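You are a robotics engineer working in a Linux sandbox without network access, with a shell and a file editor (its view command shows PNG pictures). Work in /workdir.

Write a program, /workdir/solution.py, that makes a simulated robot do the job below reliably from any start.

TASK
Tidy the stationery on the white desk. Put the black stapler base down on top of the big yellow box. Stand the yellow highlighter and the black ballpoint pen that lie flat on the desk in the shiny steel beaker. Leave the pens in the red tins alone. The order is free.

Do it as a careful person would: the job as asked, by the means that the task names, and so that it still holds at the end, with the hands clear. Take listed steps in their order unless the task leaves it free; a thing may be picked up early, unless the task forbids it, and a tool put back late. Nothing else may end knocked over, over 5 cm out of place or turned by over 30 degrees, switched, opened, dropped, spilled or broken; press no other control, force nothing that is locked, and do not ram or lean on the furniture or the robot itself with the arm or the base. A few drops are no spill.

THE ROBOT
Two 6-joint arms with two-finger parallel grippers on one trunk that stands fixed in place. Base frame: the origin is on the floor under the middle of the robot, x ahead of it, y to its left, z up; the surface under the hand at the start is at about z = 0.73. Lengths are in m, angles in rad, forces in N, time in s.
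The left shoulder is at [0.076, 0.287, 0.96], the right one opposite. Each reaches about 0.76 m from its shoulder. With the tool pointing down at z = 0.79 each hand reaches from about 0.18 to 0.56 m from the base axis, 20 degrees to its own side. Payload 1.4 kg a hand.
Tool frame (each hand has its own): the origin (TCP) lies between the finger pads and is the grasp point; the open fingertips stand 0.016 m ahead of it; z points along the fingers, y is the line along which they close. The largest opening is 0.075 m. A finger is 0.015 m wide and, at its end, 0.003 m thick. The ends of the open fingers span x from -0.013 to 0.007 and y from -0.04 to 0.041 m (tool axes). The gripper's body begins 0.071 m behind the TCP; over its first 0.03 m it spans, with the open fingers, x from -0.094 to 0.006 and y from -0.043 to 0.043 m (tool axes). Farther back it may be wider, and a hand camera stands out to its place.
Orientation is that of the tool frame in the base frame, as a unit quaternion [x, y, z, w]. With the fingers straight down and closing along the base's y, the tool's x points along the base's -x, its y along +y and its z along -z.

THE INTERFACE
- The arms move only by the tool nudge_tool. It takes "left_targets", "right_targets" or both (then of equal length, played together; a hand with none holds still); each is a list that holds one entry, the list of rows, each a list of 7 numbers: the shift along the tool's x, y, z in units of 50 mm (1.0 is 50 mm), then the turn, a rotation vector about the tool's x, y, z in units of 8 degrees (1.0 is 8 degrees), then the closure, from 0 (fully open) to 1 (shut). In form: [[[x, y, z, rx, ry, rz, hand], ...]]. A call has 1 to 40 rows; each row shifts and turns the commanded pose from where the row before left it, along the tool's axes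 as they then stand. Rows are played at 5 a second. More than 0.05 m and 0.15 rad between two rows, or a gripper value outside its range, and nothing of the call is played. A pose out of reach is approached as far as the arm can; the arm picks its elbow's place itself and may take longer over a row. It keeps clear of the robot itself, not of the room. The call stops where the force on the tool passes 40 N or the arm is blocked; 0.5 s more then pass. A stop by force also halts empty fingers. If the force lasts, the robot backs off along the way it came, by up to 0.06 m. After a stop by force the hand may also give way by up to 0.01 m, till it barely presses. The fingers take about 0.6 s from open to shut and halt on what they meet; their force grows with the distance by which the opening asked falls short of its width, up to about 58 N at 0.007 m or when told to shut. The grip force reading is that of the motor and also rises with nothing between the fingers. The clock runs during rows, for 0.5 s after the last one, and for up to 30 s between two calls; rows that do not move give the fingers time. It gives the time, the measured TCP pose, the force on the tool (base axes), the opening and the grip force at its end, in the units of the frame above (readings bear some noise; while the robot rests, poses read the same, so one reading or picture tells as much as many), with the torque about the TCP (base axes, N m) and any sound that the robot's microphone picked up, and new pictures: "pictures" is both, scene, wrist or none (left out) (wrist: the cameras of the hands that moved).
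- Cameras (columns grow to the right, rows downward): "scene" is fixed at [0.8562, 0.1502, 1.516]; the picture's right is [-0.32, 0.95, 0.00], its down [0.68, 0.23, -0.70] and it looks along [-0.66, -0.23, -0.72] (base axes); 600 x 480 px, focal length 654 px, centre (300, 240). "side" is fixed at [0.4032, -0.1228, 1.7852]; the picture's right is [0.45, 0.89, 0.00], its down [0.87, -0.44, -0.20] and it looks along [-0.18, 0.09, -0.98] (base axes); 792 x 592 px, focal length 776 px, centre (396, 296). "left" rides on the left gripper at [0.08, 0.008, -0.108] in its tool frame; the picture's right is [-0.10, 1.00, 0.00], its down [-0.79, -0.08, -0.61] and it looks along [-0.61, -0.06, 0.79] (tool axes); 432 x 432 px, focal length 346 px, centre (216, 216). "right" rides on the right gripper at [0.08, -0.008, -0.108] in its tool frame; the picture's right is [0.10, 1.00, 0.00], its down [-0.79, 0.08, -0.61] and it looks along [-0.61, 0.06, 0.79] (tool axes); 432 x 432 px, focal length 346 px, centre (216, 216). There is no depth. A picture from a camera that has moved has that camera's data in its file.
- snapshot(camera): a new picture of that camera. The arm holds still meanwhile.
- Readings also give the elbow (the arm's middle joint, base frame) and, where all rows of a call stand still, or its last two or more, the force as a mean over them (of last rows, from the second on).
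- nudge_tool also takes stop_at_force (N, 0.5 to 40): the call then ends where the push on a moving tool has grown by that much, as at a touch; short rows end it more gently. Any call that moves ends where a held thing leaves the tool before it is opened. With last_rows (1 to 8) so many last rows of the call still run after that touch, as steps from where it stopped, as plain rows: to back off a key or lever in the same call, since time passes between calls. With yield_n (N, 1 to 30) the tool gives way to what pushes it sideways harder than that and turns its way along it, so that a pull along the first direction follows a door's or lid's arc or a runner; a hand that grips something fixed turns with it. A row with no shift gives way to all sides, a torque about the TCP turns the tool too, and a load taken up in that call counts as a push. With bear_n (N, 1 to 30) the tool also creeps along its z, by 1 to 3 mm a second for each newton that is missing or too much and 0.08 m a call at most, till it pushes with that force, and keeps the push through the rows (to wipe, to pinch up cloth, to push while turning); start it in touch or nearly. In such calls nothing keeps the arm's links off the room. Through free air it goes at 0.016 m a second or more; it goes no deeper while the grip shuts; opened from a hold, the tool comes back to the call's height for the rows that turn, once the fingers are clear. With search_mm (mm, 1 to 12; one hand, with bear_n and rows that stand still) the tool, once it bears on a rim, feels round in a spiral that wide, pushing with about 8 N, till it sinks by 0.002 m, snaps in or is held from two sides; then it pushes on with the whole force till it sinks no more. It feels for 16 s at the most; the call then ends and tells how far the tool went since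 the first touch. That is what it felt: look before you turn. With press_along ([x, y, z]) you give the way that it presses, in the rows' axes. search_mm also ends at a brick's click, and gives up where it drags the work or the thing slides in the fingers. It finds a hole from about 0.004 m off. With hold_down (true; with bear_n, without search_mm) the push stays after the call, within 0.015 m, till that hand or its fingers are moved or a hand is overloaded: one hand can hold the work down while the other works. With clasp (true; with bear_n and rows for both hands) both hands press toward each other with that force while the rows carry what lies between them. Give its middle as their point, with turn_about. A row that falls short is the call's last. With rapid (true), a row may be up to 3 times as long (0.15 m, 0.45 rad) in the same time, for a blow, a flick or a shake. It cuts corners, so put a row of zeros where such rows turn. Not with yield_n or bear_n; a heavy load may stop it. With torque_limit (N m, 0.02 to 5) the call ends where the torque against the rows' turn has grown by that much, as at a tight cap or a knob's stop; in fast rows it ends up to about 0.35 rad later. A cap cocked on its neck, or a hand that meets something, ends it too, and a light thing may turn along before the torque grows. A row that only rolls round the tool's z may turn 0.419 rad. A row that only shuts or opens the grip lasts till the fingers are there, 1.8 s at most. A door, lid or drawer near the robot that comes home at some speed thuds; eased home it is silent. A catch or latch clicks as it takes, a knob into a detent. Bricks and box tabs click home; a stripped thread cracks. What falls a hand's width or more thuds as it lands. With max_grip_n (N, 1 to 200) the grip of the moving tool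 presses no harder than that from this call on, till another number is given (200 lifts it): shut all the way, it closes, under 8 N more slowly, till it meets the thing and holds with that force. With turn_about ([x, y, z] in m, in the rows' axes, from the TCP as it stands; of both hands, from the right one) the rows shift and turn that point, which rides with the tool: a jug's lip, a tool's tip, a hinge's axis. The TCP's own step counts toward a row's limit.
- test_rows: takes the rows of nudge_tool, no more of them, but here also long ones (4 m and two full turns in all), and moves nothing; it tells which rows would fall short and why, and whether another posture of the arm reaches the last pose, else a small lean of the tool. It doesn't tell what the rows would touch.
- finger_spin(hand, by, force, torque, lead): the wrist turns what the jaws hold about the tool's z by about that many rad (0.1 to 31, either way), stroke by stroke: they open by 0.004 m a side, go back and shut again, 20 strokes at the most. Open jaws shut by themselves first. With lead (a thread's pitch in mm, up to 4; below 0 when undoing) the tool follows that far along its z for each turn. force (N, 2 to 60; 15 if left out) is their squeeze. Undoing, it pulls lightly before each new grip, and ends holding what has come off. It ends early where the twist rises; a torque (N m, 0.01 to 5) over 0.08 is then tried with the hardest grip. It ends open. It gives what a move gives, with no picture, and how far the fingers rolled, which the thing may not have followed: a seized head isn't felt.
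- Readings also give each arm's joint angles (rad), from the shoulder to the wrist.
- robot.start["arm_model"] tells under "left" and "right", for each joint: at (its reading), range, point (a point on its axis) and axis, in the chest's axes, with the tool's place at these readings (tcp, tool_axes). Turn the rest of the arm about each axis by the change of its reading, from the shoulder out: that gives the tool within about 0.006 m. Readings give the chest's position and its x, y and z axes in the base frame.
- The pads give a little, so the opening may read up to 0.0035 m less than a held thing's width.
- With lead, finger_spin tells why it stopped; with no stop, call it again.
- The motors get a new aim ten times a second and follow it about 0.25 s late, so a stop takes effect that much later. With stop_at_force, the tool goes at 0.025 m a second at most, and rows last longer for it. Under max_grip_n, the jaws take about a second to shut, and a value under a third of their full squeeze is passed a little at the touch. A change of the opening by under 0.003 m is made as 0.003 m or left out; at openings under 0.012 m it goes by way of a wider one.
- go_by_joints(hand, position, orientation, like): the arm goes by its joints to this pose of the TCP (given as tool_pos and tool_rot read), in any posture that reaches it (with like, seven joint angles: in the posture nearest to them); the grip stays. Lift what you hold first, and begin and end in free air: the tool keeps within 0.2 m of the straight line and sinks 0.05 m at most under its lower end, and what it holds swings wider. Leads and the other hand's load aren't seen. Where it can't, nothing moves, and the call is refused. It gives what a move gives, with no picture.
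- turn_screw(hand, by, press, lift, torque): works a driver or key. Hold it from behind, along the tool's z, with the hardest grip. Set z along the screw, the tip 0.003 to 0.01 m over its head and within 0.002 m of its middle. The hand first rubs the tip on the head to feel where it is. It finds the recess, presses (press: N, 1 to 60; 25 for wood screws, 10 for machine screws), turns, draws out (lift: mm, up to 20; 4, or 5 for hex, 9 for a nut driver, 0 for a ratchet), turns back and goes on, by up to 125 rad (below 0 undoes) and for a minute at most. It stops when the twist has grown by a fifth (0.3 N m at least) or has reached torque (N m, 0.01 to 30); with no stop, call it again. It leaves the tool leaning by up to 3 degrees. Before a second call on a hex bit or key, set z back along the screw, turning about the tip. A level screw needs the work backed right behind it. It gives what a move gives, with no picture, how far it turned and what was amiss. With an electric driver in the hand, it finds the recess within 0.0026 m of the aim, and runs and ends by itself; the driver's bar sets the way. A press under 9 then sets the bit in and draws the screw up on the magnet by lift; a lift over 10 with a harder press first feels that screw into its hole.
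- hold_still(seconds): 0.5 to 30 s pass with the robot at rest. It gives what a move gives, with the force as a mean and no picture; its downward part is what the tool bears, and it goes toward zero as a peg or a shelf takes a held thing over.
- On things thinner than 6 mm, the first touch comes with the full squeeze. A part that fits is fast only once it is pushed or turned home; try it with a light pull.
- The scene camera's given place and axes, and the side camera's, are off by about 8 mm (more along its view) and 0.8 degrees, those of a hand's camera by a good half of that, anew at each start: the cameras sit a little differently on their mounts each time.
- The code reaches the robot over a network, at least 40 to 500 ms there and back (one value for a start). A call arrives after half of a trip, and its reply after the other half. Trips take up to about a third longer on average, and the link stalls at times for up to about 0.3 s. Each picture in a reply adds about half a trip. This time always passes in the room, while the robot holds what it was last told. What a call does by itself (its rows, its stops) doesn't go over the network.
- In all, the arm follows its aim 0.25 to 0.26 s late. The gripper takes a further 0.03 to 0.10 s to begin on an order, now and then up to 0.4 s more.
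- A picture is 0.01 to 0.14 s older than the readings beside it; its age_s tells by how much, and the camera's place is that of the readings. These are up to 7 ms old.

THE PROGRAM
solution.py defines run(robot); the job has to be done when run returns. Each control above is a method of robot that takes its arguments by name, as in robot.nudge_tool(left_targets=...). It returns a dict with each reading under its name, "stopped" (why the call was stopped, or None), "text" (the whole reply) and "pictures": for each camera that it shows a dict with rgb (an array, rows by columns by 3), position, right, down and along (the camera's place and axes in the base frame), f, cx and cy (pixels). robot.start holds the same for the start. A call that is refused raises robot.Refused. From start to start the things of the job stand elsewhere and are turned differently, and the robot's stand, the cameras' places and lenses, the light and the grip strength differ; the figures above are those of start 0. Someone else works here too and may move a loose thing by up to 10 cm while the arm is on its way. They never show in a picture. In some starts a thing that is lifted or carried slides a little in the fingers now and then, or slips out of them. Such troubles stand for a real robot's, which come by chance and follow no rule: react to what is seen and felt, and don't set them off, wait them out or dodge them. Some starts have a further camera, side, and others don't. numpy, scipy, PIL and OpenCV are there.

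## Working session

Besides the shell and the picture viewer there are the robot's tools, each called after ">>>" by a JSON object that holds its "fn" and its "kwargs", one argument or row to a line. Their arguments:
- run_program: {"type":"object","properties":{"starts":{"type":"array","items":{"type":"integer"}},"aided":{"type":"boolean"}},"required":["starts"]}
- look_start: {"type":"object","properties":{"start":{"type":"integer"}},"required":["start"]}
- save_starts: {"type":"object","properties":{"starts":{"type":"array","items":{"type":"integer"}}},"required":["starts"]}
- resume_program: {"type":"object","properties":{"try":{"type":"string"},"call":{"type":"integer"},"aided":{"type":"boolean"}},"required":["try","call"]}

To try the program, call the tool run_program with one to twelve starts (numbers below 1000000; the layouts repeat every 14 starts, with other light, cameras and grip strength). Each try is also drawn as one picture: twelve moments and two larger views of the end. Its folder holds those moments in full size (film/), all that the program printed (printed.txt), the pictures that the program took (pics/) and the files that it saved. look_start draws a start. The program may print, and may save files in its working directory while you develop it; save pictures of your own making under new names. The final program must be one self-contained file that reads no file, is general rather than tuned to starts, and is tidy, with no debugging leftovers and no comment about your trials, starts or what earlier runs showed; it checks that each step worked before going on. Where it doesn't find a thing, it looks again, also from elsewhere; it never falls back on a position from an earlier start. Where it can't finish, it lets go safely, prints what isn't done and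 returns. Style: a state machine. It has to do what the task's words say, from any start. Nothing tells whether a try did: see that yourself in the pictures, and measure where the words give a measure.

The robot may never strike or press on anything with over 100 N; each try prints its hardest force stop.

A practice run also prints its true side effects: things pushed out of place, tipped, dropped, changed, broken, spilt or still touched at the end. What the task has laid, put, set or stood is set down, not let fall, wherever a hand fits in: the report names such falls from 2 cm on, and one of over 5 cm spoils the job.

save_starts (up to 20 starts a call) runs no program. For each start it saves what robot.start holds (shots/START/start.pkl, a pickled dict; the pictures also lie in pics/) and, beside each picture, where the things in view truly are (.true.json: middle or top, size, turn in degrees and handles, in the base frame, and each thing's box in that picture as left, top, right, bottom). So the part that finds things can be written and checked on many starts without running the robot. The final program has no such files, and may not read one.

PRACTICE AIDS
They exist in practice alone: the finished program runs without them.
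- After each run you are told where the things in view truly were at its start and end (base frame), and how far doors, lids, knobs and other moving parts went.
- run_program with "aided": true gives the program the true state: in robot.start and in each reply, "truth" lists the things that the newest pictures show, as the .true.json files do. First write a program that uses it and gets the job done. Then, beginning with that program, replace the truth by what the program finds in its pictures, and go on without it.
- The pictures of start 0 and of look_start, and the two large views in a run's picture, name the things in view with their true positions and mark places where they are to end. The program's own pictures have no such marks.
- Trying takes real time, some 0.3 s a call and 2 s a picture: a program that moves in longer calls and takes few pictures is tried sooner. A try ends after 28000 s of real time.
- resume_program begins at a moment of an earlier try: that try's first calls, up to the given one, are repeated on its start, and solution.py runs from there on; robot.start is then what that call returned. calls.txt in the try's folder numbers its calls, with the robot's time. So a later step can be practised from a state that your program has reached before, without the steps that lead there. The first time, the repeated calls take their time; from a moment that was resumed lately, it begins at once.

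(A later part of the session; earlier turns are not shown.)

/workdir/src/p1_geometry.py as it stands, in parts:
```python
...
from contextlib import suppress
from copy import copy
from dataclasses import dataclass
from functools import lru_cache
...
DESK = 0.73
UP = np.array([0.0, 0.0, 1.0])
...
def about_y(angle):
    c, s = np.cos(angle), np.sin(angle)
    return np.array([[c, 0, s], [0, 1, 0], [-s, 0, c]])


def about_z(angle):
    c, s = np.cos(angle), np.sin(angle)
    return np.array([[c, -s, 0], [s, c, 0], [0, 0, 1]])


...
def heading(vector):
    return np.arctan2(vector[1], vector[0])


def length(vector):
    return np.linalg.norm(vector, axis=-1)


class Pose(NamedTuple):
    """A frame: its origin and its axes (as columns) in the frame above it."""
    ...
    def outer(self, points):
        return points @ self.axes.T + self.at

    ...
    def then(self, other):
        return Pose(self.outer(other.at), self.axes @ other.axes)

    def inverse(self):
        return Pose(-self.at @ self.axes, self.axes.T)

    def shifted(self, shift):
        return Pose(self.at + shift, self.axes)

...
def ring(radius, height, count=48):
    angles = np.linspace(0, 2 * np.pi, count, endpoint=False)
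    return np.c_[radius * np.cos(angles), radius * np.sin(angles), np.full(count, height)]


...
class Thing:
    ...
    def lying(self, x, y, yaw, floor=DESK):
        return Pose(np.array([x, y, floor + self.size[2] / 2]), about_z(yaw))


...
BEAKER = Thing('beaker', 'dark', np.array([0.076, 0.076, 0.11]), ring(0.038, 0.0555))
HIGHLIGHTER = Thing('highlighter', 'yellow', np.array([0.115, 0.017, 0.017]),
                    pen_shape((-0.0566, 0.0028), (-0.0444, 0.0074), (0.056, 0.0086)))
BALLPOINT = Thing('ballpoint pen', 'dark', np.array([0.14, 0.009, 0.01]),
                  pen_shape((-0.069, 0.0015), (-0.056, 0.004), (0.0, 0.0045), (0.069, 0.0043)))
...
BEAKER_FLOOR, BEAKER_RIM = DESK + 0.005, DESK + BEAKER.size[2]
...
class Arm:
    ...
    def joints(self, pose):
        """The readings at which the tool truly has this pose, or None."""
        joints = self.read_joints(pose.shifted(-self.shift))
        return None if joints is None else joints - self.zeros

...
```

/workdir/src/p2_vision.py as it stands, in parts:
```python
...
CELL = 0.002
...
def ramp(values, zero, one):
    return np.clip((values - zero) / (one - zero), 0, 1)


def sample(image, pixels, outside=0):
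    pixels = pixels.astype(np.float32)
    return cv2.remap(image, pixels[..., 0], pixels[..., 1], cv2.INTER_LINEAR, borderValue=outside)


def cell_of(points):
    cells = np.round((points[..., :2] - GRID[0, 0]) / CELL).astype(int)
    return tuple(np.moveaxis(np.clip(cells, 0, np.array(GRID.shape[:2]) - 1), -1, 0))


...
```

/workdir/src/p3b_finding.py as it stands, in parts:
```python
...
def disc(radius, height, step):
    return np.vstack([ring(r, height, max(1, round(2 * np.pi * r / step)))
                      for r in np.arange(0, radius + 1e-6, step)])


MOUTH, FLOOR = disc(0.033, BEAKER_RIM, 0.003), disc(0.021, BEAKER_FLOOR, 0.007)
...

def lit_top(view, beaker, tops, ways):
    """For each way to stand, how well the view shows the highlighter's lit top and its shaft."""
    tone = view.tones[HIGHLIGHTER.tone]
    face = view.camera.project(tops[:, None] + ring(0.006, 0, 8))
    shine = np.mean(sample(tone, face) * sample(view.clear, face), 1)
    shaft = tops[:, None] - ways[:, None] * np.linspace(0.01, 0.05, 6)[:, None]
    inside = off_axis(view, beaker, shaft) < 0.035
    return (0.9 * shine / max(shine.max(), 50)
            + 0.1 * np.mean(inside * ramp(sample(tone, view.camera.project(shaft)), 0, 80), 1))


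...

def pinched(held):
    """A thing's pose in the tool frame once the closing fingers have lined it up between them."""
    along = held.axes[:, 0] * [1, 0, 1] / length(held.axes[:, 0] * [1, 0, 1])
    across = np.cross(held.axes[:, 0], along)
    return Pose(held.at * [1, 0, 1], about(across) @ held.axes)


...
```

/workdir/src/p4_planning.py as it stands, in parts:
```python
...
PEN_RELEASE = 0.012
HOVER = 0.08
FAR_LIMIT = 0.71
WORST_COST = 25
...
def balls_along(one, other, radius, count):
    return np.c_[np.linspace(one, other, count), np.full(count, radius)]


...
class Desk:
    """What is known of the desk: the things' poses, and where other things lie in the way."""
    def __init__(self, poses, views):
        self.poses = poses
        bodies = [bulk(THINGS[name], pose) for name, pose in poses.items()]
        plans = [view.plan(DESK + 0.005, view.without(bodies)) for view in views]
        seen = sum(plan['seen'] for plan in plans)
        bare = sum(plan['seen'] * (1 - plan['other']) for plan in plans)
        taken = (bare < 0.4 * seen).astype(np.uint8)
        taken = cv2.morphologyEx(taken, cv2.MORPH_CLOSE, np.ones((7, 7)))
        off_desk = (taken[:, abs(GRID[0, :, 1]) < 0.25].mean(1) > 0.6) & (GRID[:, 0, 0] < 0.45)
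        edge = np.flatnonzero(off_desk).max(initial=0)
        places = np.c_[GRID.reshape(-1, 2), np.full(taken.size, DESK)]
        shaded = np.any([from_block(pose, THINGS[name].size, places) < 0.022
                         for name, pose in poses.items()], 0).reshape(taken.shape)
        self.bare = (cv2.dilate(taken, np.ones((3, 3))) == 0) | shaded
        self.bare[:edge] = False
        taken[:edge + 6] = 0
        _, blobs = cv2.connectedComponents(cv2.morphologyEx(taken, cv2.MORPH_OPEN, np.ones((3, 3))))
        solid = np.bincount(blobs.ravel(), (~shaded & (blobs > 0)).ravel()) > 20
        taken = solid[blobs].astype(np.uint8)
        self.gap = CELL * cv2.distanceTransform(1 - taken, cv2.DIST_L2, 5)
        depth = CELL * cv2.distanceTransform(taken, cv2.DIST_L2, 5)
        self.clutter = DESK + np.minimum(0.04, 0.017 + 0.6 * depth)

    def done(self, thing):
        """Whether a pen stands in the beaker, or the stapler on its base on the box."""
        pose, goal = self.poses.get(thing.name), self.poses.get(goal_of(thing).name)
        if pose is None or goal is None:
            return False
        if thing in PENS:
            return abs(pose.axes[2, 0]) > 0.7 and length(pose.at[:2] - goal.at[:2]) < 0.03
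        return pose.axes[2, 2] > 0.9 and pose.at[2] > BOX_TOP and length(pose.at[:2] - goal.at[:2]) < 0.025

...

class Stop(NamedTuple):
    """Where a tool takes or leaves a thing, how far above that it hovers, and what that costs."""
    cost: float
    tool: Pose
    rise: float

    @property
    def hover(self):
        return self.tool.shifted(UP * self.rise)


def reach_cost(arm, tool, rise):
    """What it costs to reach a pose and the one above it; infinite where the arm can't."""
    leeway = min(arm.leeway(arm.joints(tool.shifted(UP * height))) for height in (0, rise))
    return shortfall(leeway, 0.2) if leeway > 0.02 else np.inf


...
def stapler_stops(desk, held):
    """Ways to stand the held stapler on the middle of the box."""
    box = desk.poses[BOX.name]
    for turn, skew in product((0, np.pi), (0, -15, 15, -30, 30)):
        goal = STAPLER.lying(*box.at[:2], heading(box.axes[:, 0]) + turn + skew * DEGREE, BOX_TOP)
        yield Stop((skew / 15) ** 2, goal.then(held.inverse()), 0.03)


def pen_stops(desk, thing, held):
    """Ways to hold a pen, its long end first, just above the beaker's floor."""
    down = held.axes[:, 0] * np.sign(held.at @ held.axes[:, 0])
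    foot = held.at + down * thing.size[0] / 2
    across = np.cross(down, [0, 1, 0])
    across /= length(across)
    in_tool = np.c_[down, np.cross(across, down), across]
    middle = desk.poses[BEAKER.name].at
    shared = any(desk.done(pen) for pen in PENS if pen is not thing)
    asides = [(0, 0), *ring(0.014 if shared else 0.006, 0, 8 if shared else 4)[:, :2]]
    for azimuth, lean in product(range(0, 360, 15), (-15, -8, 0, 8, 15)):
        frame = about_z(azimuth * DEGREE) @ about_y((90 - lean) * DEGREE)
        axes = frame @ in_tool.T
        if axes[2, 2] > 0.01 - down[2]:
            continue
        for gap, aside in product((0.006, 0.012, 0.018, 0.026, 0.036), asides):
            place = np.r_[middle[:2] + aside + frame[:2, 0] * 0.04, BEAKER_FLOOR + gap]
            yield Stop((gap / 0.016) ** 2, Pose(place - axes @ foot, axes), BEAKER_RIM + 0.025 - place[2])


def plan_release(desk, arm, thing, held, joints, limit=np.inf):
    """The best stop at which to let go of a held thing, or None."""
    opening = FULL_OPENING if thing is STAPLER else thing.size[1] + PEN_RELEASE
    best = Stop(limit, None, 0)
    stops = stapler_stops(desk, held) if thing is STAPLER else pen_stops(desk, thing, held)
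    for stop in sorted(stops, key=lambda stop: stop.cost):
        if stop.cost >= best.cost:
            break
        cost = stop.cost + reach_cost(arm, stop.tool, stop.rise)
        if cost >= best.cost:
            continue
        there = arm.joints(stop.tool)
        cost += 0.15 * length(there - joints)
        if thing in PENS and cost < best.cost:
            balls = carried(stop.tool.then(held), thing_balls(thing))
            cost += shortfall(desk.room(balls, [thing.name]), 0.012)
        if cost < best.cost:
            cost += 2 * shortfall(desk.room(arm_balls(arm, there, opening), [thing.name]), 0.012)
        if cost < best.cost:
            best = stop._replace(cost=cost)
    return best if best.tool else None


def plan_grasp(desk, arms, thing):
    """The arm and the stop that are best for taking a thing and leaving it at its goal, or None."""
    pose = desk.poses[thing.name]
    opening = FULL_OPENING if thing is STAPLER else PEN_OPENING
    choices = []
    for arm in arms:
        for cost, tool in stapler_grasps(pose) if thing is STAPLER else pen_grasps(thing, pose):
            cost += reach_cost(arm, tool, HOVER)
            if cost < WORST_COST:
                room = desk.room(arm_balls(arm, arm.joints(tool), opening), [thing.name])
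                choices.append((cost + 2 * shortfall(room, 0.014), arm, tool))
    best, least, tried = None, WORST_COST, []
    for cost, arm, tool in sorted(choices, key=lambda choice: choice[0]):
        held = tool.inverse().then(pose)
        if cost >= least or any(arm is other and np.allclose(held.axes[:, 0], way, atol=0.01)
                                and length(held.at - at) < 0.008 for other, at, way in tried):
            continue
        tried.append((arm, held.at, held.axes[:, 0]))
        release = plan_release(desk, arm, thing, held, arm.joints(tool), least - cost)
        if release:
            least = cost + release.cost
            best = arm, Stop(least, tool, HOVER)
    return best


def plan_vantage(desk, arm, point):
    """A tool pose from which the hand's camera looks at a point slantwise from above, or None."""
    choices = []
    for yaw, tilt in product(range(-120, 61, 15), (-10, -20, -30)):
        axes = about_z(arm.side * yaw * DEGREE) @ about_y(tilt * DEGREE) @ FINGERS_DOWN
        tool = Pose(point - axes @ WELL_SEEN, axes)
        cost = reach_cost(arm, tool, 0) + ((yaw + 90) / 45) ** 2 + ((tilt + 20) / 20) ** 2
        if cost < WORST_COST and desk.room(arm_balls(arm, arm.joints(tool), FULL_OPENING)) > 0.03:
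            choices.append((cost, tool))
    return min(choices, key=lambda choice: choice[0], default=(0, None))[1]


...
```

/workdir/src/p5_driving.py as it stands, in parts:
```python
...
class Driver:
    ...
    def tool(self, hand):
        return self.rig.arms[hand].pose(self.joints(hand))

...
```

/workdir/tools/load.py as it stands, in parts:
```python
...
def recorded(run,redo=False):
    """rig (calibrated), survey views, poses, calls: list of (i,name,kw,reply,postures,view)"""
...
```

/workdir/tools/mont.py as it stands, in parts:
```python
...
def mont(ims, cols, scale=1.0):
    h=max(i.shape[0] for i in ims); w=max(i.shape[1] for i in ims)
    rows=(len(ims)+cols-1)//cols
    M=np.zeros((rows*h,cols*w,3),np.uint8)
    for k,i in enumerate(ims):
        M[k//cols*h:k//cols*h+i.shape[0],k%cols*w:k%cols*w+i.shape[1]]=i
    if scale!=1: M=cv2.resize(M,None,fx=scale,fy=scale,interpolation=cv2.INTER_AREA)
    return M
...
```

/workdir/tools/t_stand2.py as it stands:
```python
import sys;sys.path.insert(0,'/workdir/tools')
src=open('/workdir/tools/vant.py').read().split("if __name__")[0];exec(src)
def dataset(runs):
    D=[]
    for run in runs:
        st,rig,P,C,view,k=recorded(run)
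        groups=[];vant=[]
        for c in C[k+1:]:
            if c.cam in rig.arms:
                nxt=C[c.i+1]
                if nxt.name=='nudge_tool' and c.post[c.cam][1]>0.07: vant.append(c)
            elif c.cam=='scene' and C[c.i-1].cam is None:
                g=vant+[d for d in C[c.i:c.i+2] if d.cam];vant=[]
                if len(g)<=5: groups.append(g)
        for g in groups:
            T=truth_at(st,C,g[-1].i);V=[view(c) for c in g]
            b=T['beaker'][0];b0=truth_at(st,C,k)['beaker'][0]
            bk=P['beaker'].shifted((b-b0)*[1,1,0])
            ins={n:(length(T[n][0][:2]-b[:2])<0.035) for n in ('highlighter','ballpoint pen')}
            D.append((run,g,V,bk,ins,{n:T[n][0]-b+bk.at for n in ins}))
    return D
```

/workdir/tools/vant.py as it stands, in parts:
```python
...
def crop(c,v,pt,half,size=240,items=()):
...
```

View /workdir/view/a.png

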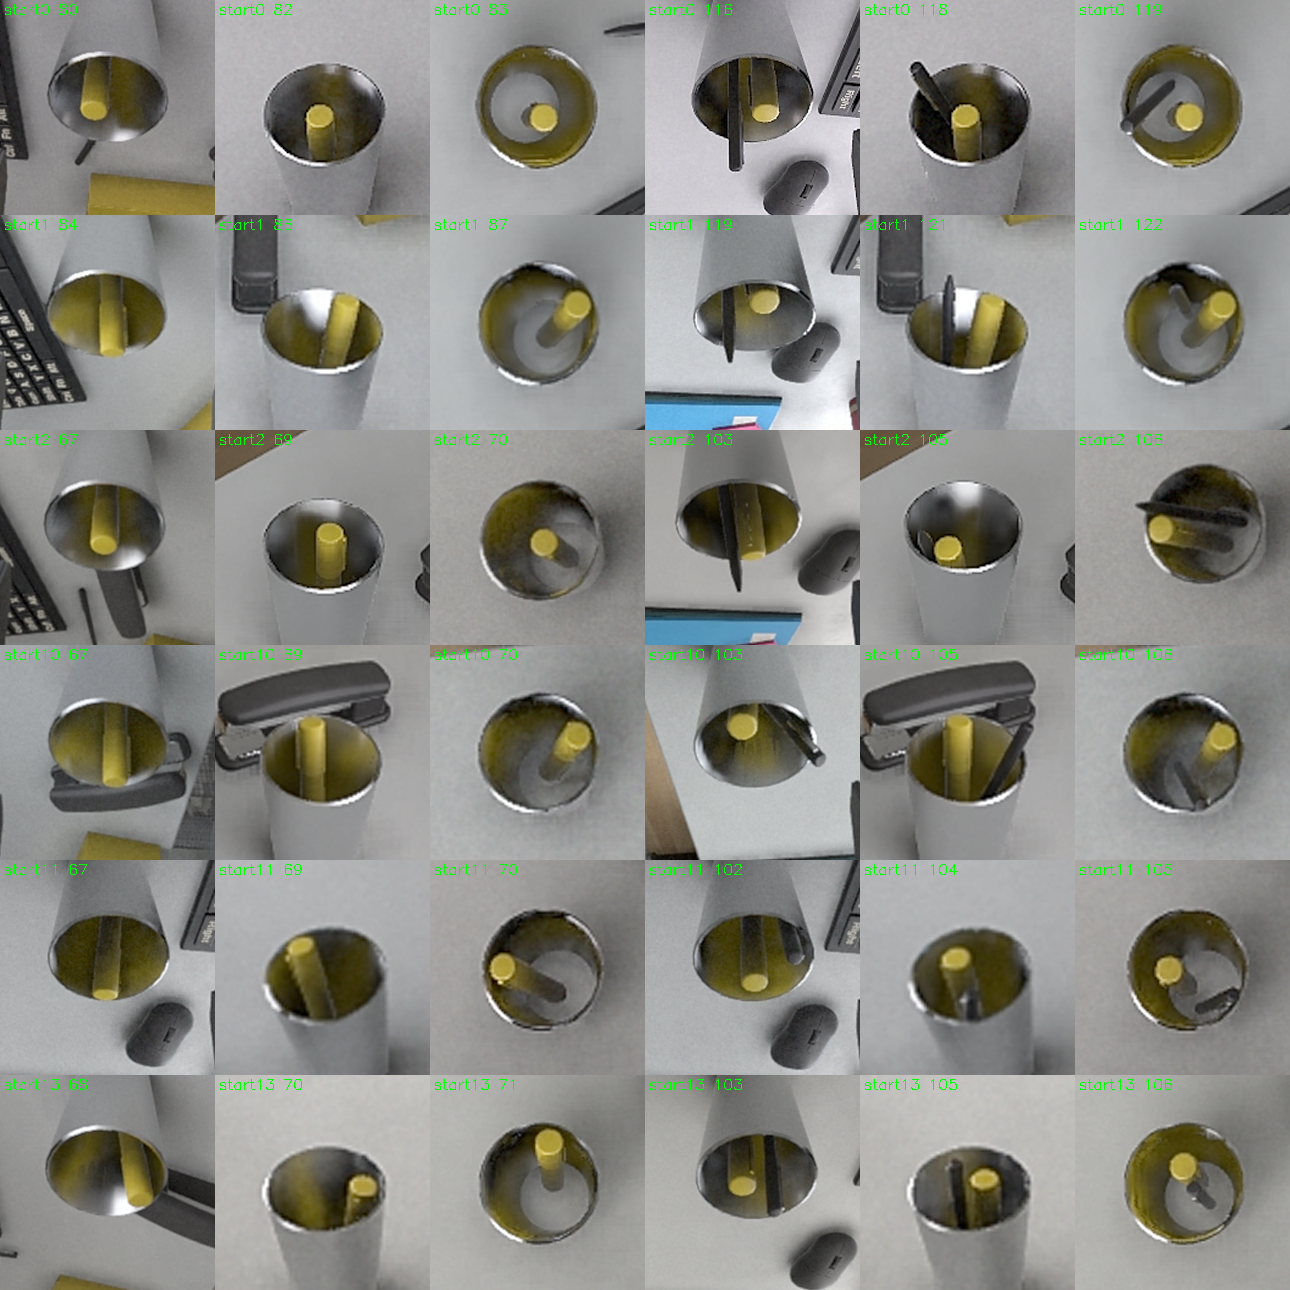

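View /workdir/view/b.png

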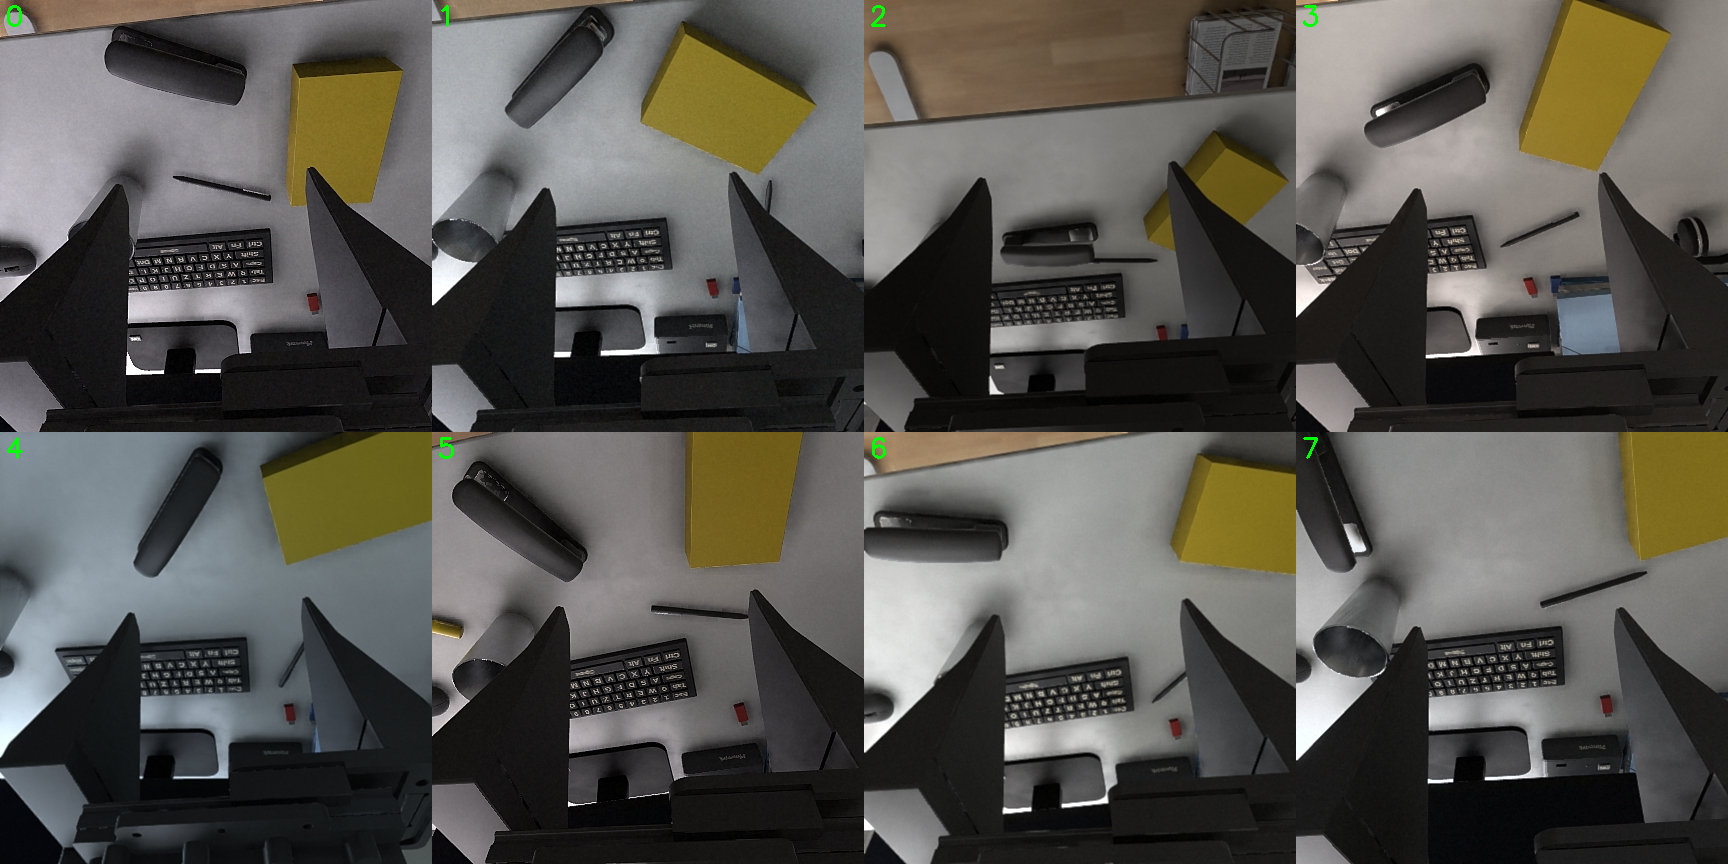

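```bash
cd /workdir && python -X faulthandler -u /tmp/e4.py 2>&1 | sed -e 's/np.float64//g; s/array//g' | tail -70; echo rc ${PIPESTATUS[0]}; free -m | head -2
```

```text
start0 80 0
  standing highlighter [0.88 0.97 0.95]
    err [-13.  -5.]
  standing highlighter [0.93 0.96]
start0 116 1
  standing highlighter [0.91 0.91 0.97]
    err [-11.  -3.]
rc 137
               total        used        free      shared  buff/cache   available
Mem:            3984         225        3864          13          36        3758
```

```bash
cd /workdir && python - <<'E'
s=open('src/p2_vision.py').read()
s=s.replace("""    pixels = pixels.astype(np.float32)
    return cv2.remap(image, pixels[..., 0], pixels[..., 1], cv2.INTER_LINEAR, borderValue=outside)""","""    xs, ys = np.moveaxis(pixels.astype(np.float32), -1, 0)
    return cv2.remap(image, xs, ys, cv2.INTER_LINEAR).reshape(xs.shape)""").replace("def sample(image, pixels, outside=0):","def sample(image, pixels):")
open('src/p2_vision.py','w').write(s)
E
grep -n "outside=" src/p*.py; rm view/a.png view/b.png; python -u /tmp/e4.py 2>&1 | sed -e 's/np.float64//g; s/array//g' | grep -v "false . None" | tr '\n' ' ' | sed 's/start/\nstart/g; s/  */ /g'
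```

```text
start0 80 0 standing highlighter [0.88 0.97 0.95] err [-13. -5.] standing highlighter [0.93 0.96] 
start0 116 1 standing highlighter [0.91 0.91 0.97] err [-11. -3.] standing ballpoint pen [1.22 0.71 0. ] 
start0 149 1 standing highlighter [0.87 0.96 0.86] err [ -1. -10.] standing ballpoint pen [1.35 0.72 0. ] false 3 (([0.372, 0.218, 0.785]), (3.0), (0.43)) 
start1 84 0 standing highlighter [0.93 0.95 0.97] err [-5. -4.] standing highlighter [0.94 0.95] 
start1 119 1 standing highlighter [0.89 0.92 0.96] err [-10. 2.] standing ballpoint pen [0.54 0.31 0. ] 
start1 156 1 standing highlighter [0.96 0.97] err [ 2. -9.] standing ballpoint pen [0.21 0. ] false 2 (([0.332, 0.077, 0.735]), (0.82), (0.72)) false 1 (([0.345, 0.069, 0.735]), (0.43), (0.75)) false 1 (([0.345, 0.069, 0.735]), (0.43), (0.75)) 
start1 187 1 standing highlighter [0. 0.96 0.97] err [ 2. -9.] standing ballpoint pen [0. 0.57 0. ] false 3 (([0.381, 0.22 , 0.785]), (2.99), (0.46)) false 2 (([0.388, 0.217, 0.785]), (2.0), (0.32)) false 1 (([0.391, 0.221, 0.785]), (1.0), (0.61)) 
start2 67 0 standing highlighter [0.89 0.95 0.97] err [ -4. -13.] standing highlighter [0.95 0.88] 
start2 103 1 standing highlighter [0.85 0.93 0.94] err [-0. -1.] standing ballpoint pen [1.29 0. 0.15] 
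start2 136 1 standing highlighter [0.61 0.86 0.92] err [ 2. 10.] standing ballpoint pen [0.55 0. 0. ] false 3 (([0.458, 0.252, 0.785]), (3.0), (0.51)) false 2 (([0.458, 0.252, 0.785]), (2.0), (0.5)) false 1 (([0.459, 0.251, 0.785]), (1.0), (0.71)) 
start10 67 0 standing highlighter [0.89 0.95 0.99] err [-2. -5.] standing highlighter [0.96 0.95] 
start10 103 1 standing highlighter [0.9 0.94 0.95] err [ 8. -2.] standing ballpoint pen [0.42 0.52 0. ] 
start10 148 1 standing highlighter [0.89 0.88 0.95] err [7. 2.] standing ballpoint pen [0. 0.72 0. ] false 3 (([0.363, 0.227, 0.785]), (3.0), (0.46)) false 2 (([0.36 , 0.225, 0.785]), (2.0), (0.42)) false 1 (([0.36 , 0.223, 0.785]), (1.0), (0.73)) 
start11 67 0 standing highlighter [0.89 0.94 0.96] err [-13. -3.] standing highlighter [0.9 0.94] 
start11 102 1 standing highlighter [0.9 0.91 0.98] err [ 4. -0.] standing ballpoint pen [0. 0. 0.] 
start11 308 1 standing highlighter [0.76 0.88 0.91] err [-11. 8.] standing ballpoint pen [0.75 0. 0. ] false 3 (([ 0.652, -0.08 , 0.735]), (2.0), (0.75)) false 2 (([ 0.652, -0.08 , 0.735]), (1.0), (0.75)) false 1 (([ 0.652, -0.08 , 0.735]), (1.0), (0.75)) 
start13 68 0 standing highlighter [0.9 0.93 0.99] err [ 2. -7.] standing highlighter [0.9 0.93] 
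start13 103 1 standing highlighter [0.86 0.86 0.99] err [ 2. -1.] standing ballpoint pen [0.11 0. 0. ] 
start13 136 1 standing highlighter [0.8 0.9 0.95] err [ 8. -11.] standing ballpoint pen [1.2 0. 0. ] false 3 (([0.438, 0.321, 0.785]), (2.96), (0.4)) false 2 (([0.438, 0.321, 0.785]), (1.96), (0.59)) 
```

View /workdir/view/a.png

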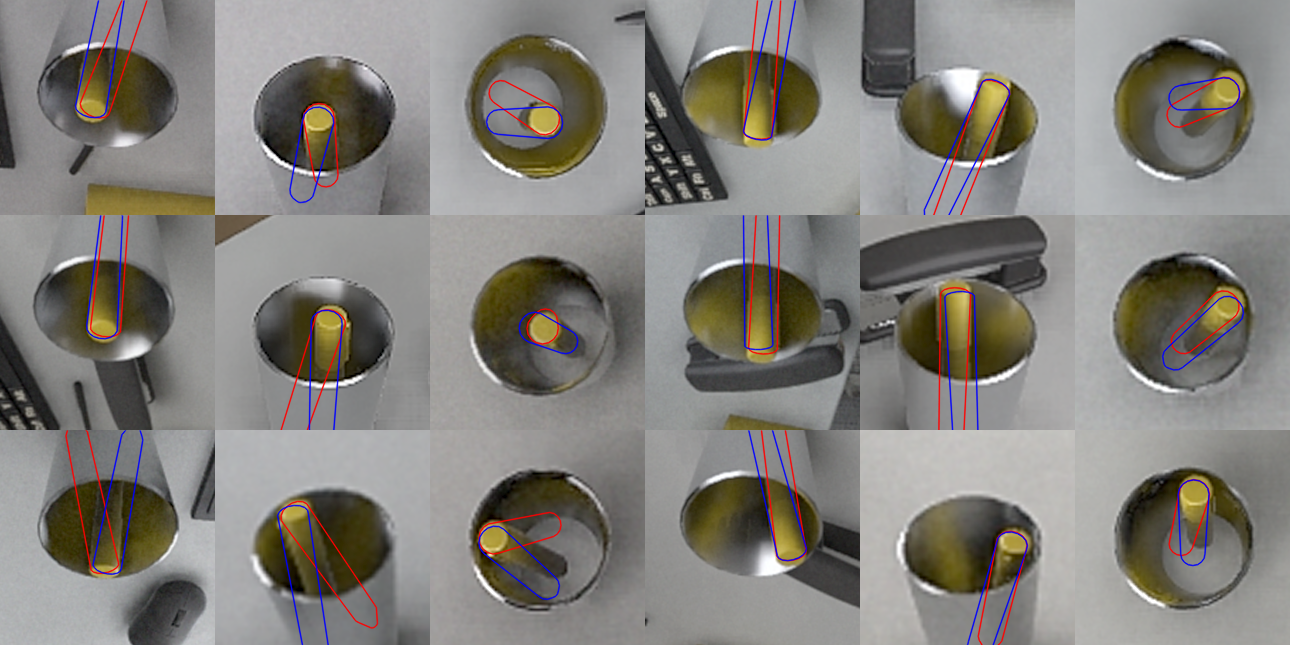

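View /workdir/view/b.png

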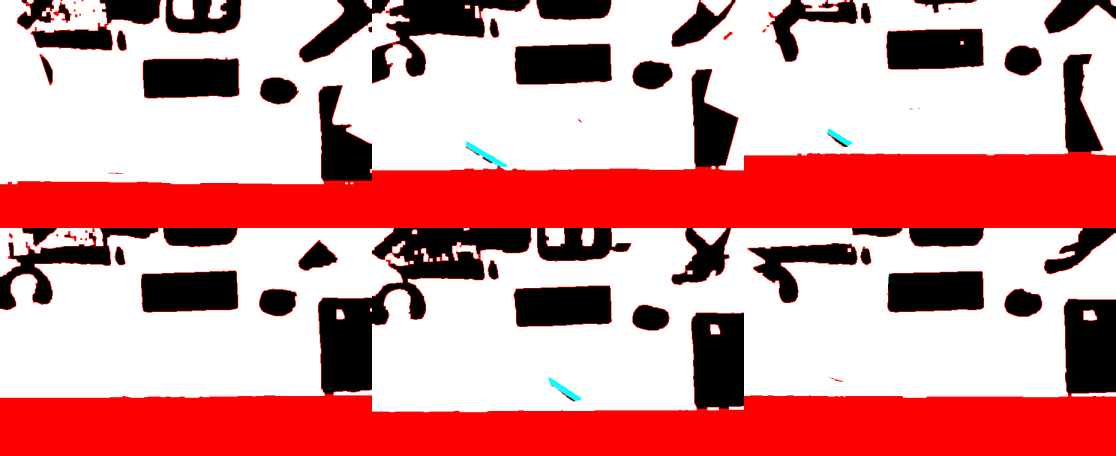

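```bash
cd /workdir && python - <<'E'
s=open('src/p3b_finding.py').read()
old=s[s.index("def lit_top("):s.index("def pinched(")]
new='''def lit_top(view, tops):
    """For each of these places, how well the view shows the highlighter's lit top there."""
    face = view.camera.project(tops[:, None] + ring(0.006, 0, 8))
    shine = np.mean(sample(view.tones[HIGHLIGHTER.tone], face) * sample(view.clear, face), 1)
    return shine / max(shine.max(), 60)


def dark_end(view, beaker, tops, ways):
    """For each of these tops and directions, how well the view shows a dark end beyond the rim."""
    eye, project = view.camera.frame.at, view.camera.project
    shaft = tops[:, None] - ways[:, None] * np.linspace(0.003, 0.03, 10)[:, None]
    across = np.cross(ways, (tops - eye) / length(tops - eye)[:, None])
    broadside = length(across)[:, None] + 1e-6
    middle, *sides = (sample(view.grey, project(shaft + (aside * across / broadside)[:, None]))
                      for aside in (0, 0.008, -0.008))
    beyond = sample(view.grey, project(tops + ways * 0.006 / broadside))
    crossing = shaft + (eye - shaft) * (BEAKER_RIM - shaft[..., 2:]) / (eye[2] - shaft[..., 2:])
    seen = (length(crossing[..., :2] - beaker.at[:2]) > 0.04) * sample(view.clear, project(shaft))
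    stripe = np.mean(seen * broadside * ramp(middle / (np.minimum(*sides) + 1), 0.75, 0.5), 1)
    return 1.5 * stripe * ramp(middle[:, 2] / (beyond + 1), 0.8, 0.6)


def find_standing(pen, beaker, views):
    """The pose of a pen that the views show standing in the beaker, or None."""
    mouths, feet = (np.array(points) for points in zip(*product(MOUTH, FLOOR)))
    ways = (mouths - feet) / length(mouths - feet)[:, None]
    propped = length(mouths[:, :2]) > 0.034 - pen.size[1] * 0.7
    oddness = length(feet[:, :2] - mouths[:, :2] * np.where(propped, -0.2, 1)[:, None])
    tops = beaker.at * [1, 1, 0] + feet + ways * pen.size[0]
    scores = np.array([lit_top(view, tops) if pen is HIGHLIGHTER else dark_end(view, beaker, tops, ways)
                       for view in views])
    best = np.argmax(scores.mean(0) - 4 * oddness * (pen is HIGHLIGHTER))
    print('  standing', pen.name, scores[:, best].round(2))
    if scores[:, best].max() < 0.5:
        return None
    way = ways[best]
    return Pose(tops[best] - way * pen.size[0] / 2, about_z(heading(way)) @ about_y(-np.arcsin(way[2])))


'''
s=s.replace(old,new)
open('src/p3b_finding.py','w').write(s)

s=open('src/p4_planning.py').read()
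old=s[s.index("        self.bare = (cv2"):s.index("    def done(self")]
new='''        taken[:edge + 6] = 0
        _, blobs = cv2.connectedComponents(cv2.morphologyEx(taken, cv2.MORPH_OPEN, np.ones((3, 3))))
        solid = np.bincount(blobs.ravel(), (np.where(shaded, -0.5, 1) * (blobs > 0)).ravel()) > 20
        taken = solid[blobs].astype(np.uint8)
        self.gap = CELL * cv2.distanceTransform(1 - taken, cv2.DIST_L2, 5)
        depth = CELL * cv2.distanceTransform(taken, cv2.DIST_L2, 5)
        self.clutter = DESK + np.minimum(0.04, 0.017 + 0.6 * depth)
        self.bare = self.gap > 0.01
        self.bare[:edge] = False

'''
s=s.replace(old,new)
s=s.replace("from copy import copy\n","")
old=s[s.index("class Stop(NamedTuple)"):s.index("def reach_cost(")]
new='''class Stop(NamedTuple):
    """Where a tool takes or leaves a thing, the shift to where it hovers, and what that costs."""
    cost: float
    tool: Pose
    away: np.ndarray

    @property
    def hover(self):
        return self.tool.shifted(self.away)


'''
s=s.replace(old,new)
s=s.replace('''def reach_cost(arm, tool, rise):
    """What it costs to reach a pose and the one above it; infinite where the arm can't."""
    leeway = min(arm.leeway(arm.joints(tool.shifted(UP * height))) for height in (0, rise))
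''','''def reach_cost(arm, *tools):
    """What it costs to reach these poses; infinite where the arm can't."""
    leeway = min(arm.leeway(arm.joints(tool)) for tool in tools)
''')
s=s.replace("goal.then(held.inverse()), 0.03)","goal.then(held.inverse()), UP * 0.03)")
s=s.replace("Pose(place - axes @ foot, axes), BEAKER_RIM + 0.025 - place[2])","Pose(place - axes @ foot, axes),\n                       UP * (BEAKER_RIM + PEN_HOVER - place[2]))")
s=s.replace("HOVER = 0.08\n","PEN_HOVER = 0.028\nHOVER = 0.08 * UP\n")
s=s.replace('''def plan_release(''','''def way_in(desk, arm, thing, held, stop):
    """The stop with its hovering place moved to where the pen's foot has most room to enter."""
    ends = stop.tool.then(held).outer(np.outer([-0.5, 0.5], [thing.size[0], 0, 0]))
    foot = ends[ends[:, 2].argmin()]
    choices = [(-1, stop)]
    for mouth in disc(0.027, BEAKER_RIM, 0.0045) + desk.poses[BEAKER.name].at * [1, 1, 0]:
        aside = (mouth - foot) * [1, 1, 0]
        other = stop._replace(away=stop.away + aside)
        if reach_cost(arm, other.hover) < np.inf:
            room = desk.room(balls_along(mouth + UP * 0.02, mouth, thing.size[1] / 2, 4), [thing.name])
            choices.append((min(room, 0.02) - 0.25 * length(aside), other))
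    return max(choices, key=lambda choice: choice[0])[1]


def plan_release(''')
s=s.replace("best = Stop(limit, None, 0)","best = Stop(limit, None, UP)")
s=s.replace("reach_cost(arm, stop.tool, stop.rise)","reach_cost(arm, stop.tool, stop.hover)")
s=s.replace("cost += reach_cost(arm, tool, HOVER)","cost += reach_cost(arm, tool, tool.shifted(HOVER))")
s=s.replace("cost = reach_cost(arm, tool, 0) + ((yaw + 90) / 45) ** 2 + ((tilt + 20) / 20) ** 2","cost = reach_cost(arm, tool) + ((yaw + 90) / 45) ** 2 + ((tilt + 35) / 15) ** 2")
s=s.replace("(-10, -20, -30)):","(-15, -25, -35)):")
open('src/p4_planning.py','w').write(s)
s=open('src/p1_geometry.py').read().replace("from copy import copy\n","");open('src/p1_geometry.py','w').write(s)
E
python -u /tmp/e4.py 2>&1 | sed -e 's/np.float64//g; s/array//g' | grep -v "false . None" | tr '\n' ' ' | sed 's/start/\nstart/g; s/  */ /g; s/standing //g'
```

```text
start0 80 0 highlighter [0.91 0.89 0.91] err [0. 0.] highlighter [0.96 1. ] 
start0 116 1 highlighter [0.99 0.92 0.97] err [ 6. -4.] ballpoint pen [1.22 0.71 0. ] 
start0 149 1 highlighter [0.9 1. 0.91] err [-1. 10.] ballpoint pen [1.35 0.72 0. ] false 3 (([0.372, 0.218, 0.785]), (3.0), (0.43)) 
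start1 84 0 highlighter [0.96 0.91 0.99] err [-2. -2.] highlighter [0.95 0.99] 
start1 119 1 highlighter [0.96 0.92 0.99] err [-2. -2.] ballpoint pen [0.54 0.31 0. ] 
start1 156 1 highlighter [0.99 0.98] err [ 1. -6.] ballpoint pen [0.21 0. ] false 2 (([0.332, 0.077, 0.735]), (0.82), (0.72)) false 1 (([0.345, 0.069, 0.735]), (0.43), (0.75)) false 1 (([0.345, 0.069, 0.735]), (0.43), (0.75)) 
start1 187 1 highlighter [0. 0.91 0.99] err [-2. -2.] ballpoint pen [0. 0.57 0. ] false 3 (([0.381, 0.22 , 0.785]), (2.99), (0.46)) false 2 (([0.388, 0.217, 0.785]), (2.0), (0.32)) false 1 (([0.391, 0.221, 0.785]), (1.0), (0.61)) 
start2 67 0 highlighter [0.95 1. 0.91] err [-5. -8.] highlighter [1. 0.91] 
start2 103 1 highlighter [0.92 0.99 0.97] err [-0. -1.] ballpoint pen [1.29 0. 0.15] 
start2 136 1 highlighter [0.48 0.94 0.99] err [-3. 6.] ballpoint pen [0.55 0. 0. ] false 3 (([0.458, 0.252, 0.785]), (3.0), (0.51)) false 2 (([0.458, 0.252, 0.785]), (2.0), (0.5)) false 1 (([0.459, 0.251, 0.785]), (1.0), (0.71)) 
start10 67 0 highlighter [0.91 0.99 1. ] err [ 1. -6.] highlighter [0.91 1. ] 
start10 103 1 highlighter [0.97 0.94 0.97] err [ 3. -4.] ballpoint pen [0.42 0.52 0. ] 
start10 148 1 highlighter [0.96 0.9 0.98] err [ 5. -1.] ballpoint pen [0. 0.72 0. ] false 3 (([0.363, 0.227, 0.785]), (3.0), (0.46)) false 2 (([0.36 , 0.225, 0.785]), (2.0), (0.42)) false 1 (([0.36 , 0.223, 0.785]), (1.0), (0.73)) 
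start11 67 0 highlighter [0.97 0.98 0.99] err [-5. 1.] highlighter [0.97 0.98] 
start11 102 1 highlighter [0.98 0.97 0.99] err [ 4. -0.] ballpoint pen [0.04 0. 0. ] 
start11 308 1 highlighter [0.63 0.99 0.99] err [-6. 11.] ballpoint pen [0.75 0. 0. ] false 3 (([ 0.652, -0.08 , 0.735]), (2.0), (0.75)) false 2 (([ 0.652, -0.08 , 0.735]), (1.0), (0.75)) false 1 (([ 0.652, -0.08 , 0.735]), (1.0), (0.75)) 
start13 68 0 highlighter [0.93 1. 0.99] err [ 6. -4.] highlighter [0.92 1. ] 
start13 103 1 highlighter [0.93 0.93 0.98] err [ 2. -1.] ballpoint pen [0.14 0. 0. ] 
start13 136 1 highlighter [0.74 0.96 0.97] err [ 8. -11.] ballpoint pen [1.2 0. 0. ] false 3 (([0.438, 0.321, 0.785]), (2.96), (0.4)) false 2 (([0.438, 0.321, 0.785]), (1.96), (0.59)) 
```

```bash
cd /workdir && cat > /tmp/e5.py <<'E'
exec(open('/workdir/tools/t_stand2.py').read())
run='009_start11';st,rig,P,C,view,k=recorded(run);SV=[view(c) for c in C[:k+1] if c.cam];desk=Desk(dict(P),SV)
print([(round(x,3),round(float(desk.gap[cell_of(np.array([x,-0.08]))]),3)) for x in np.arange(0.62,0.68,0.006)])
ims=[];p=BALLPOINT.lying(0.652,-0.08,np.pi/2)
for i in (34,35,310,311):
    c=C[i]
    if c.cam: ims.append(crop(c,view(c),p.at,0.12,320,[(p.outer(BALLPOINT.points),(0,0,255))]))
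cv2.imwrite('/workdir/view/a.png',mont(ims,4,1.0))
E
python /tmp/e5.py | sed -e 's/np.float64//g'
```

```text
[((0.62), 0.0), ((0.626), 0.0), ((0.632), 0.0), ((0.638), 0.0), ((0.644), 0.002), ((0.65), 0.007), ((0.656), 0.013), ((0.662), 0.019), ((0.668), 0.025), ((0.674), 0.031), ((0.68), 0.037)]
```

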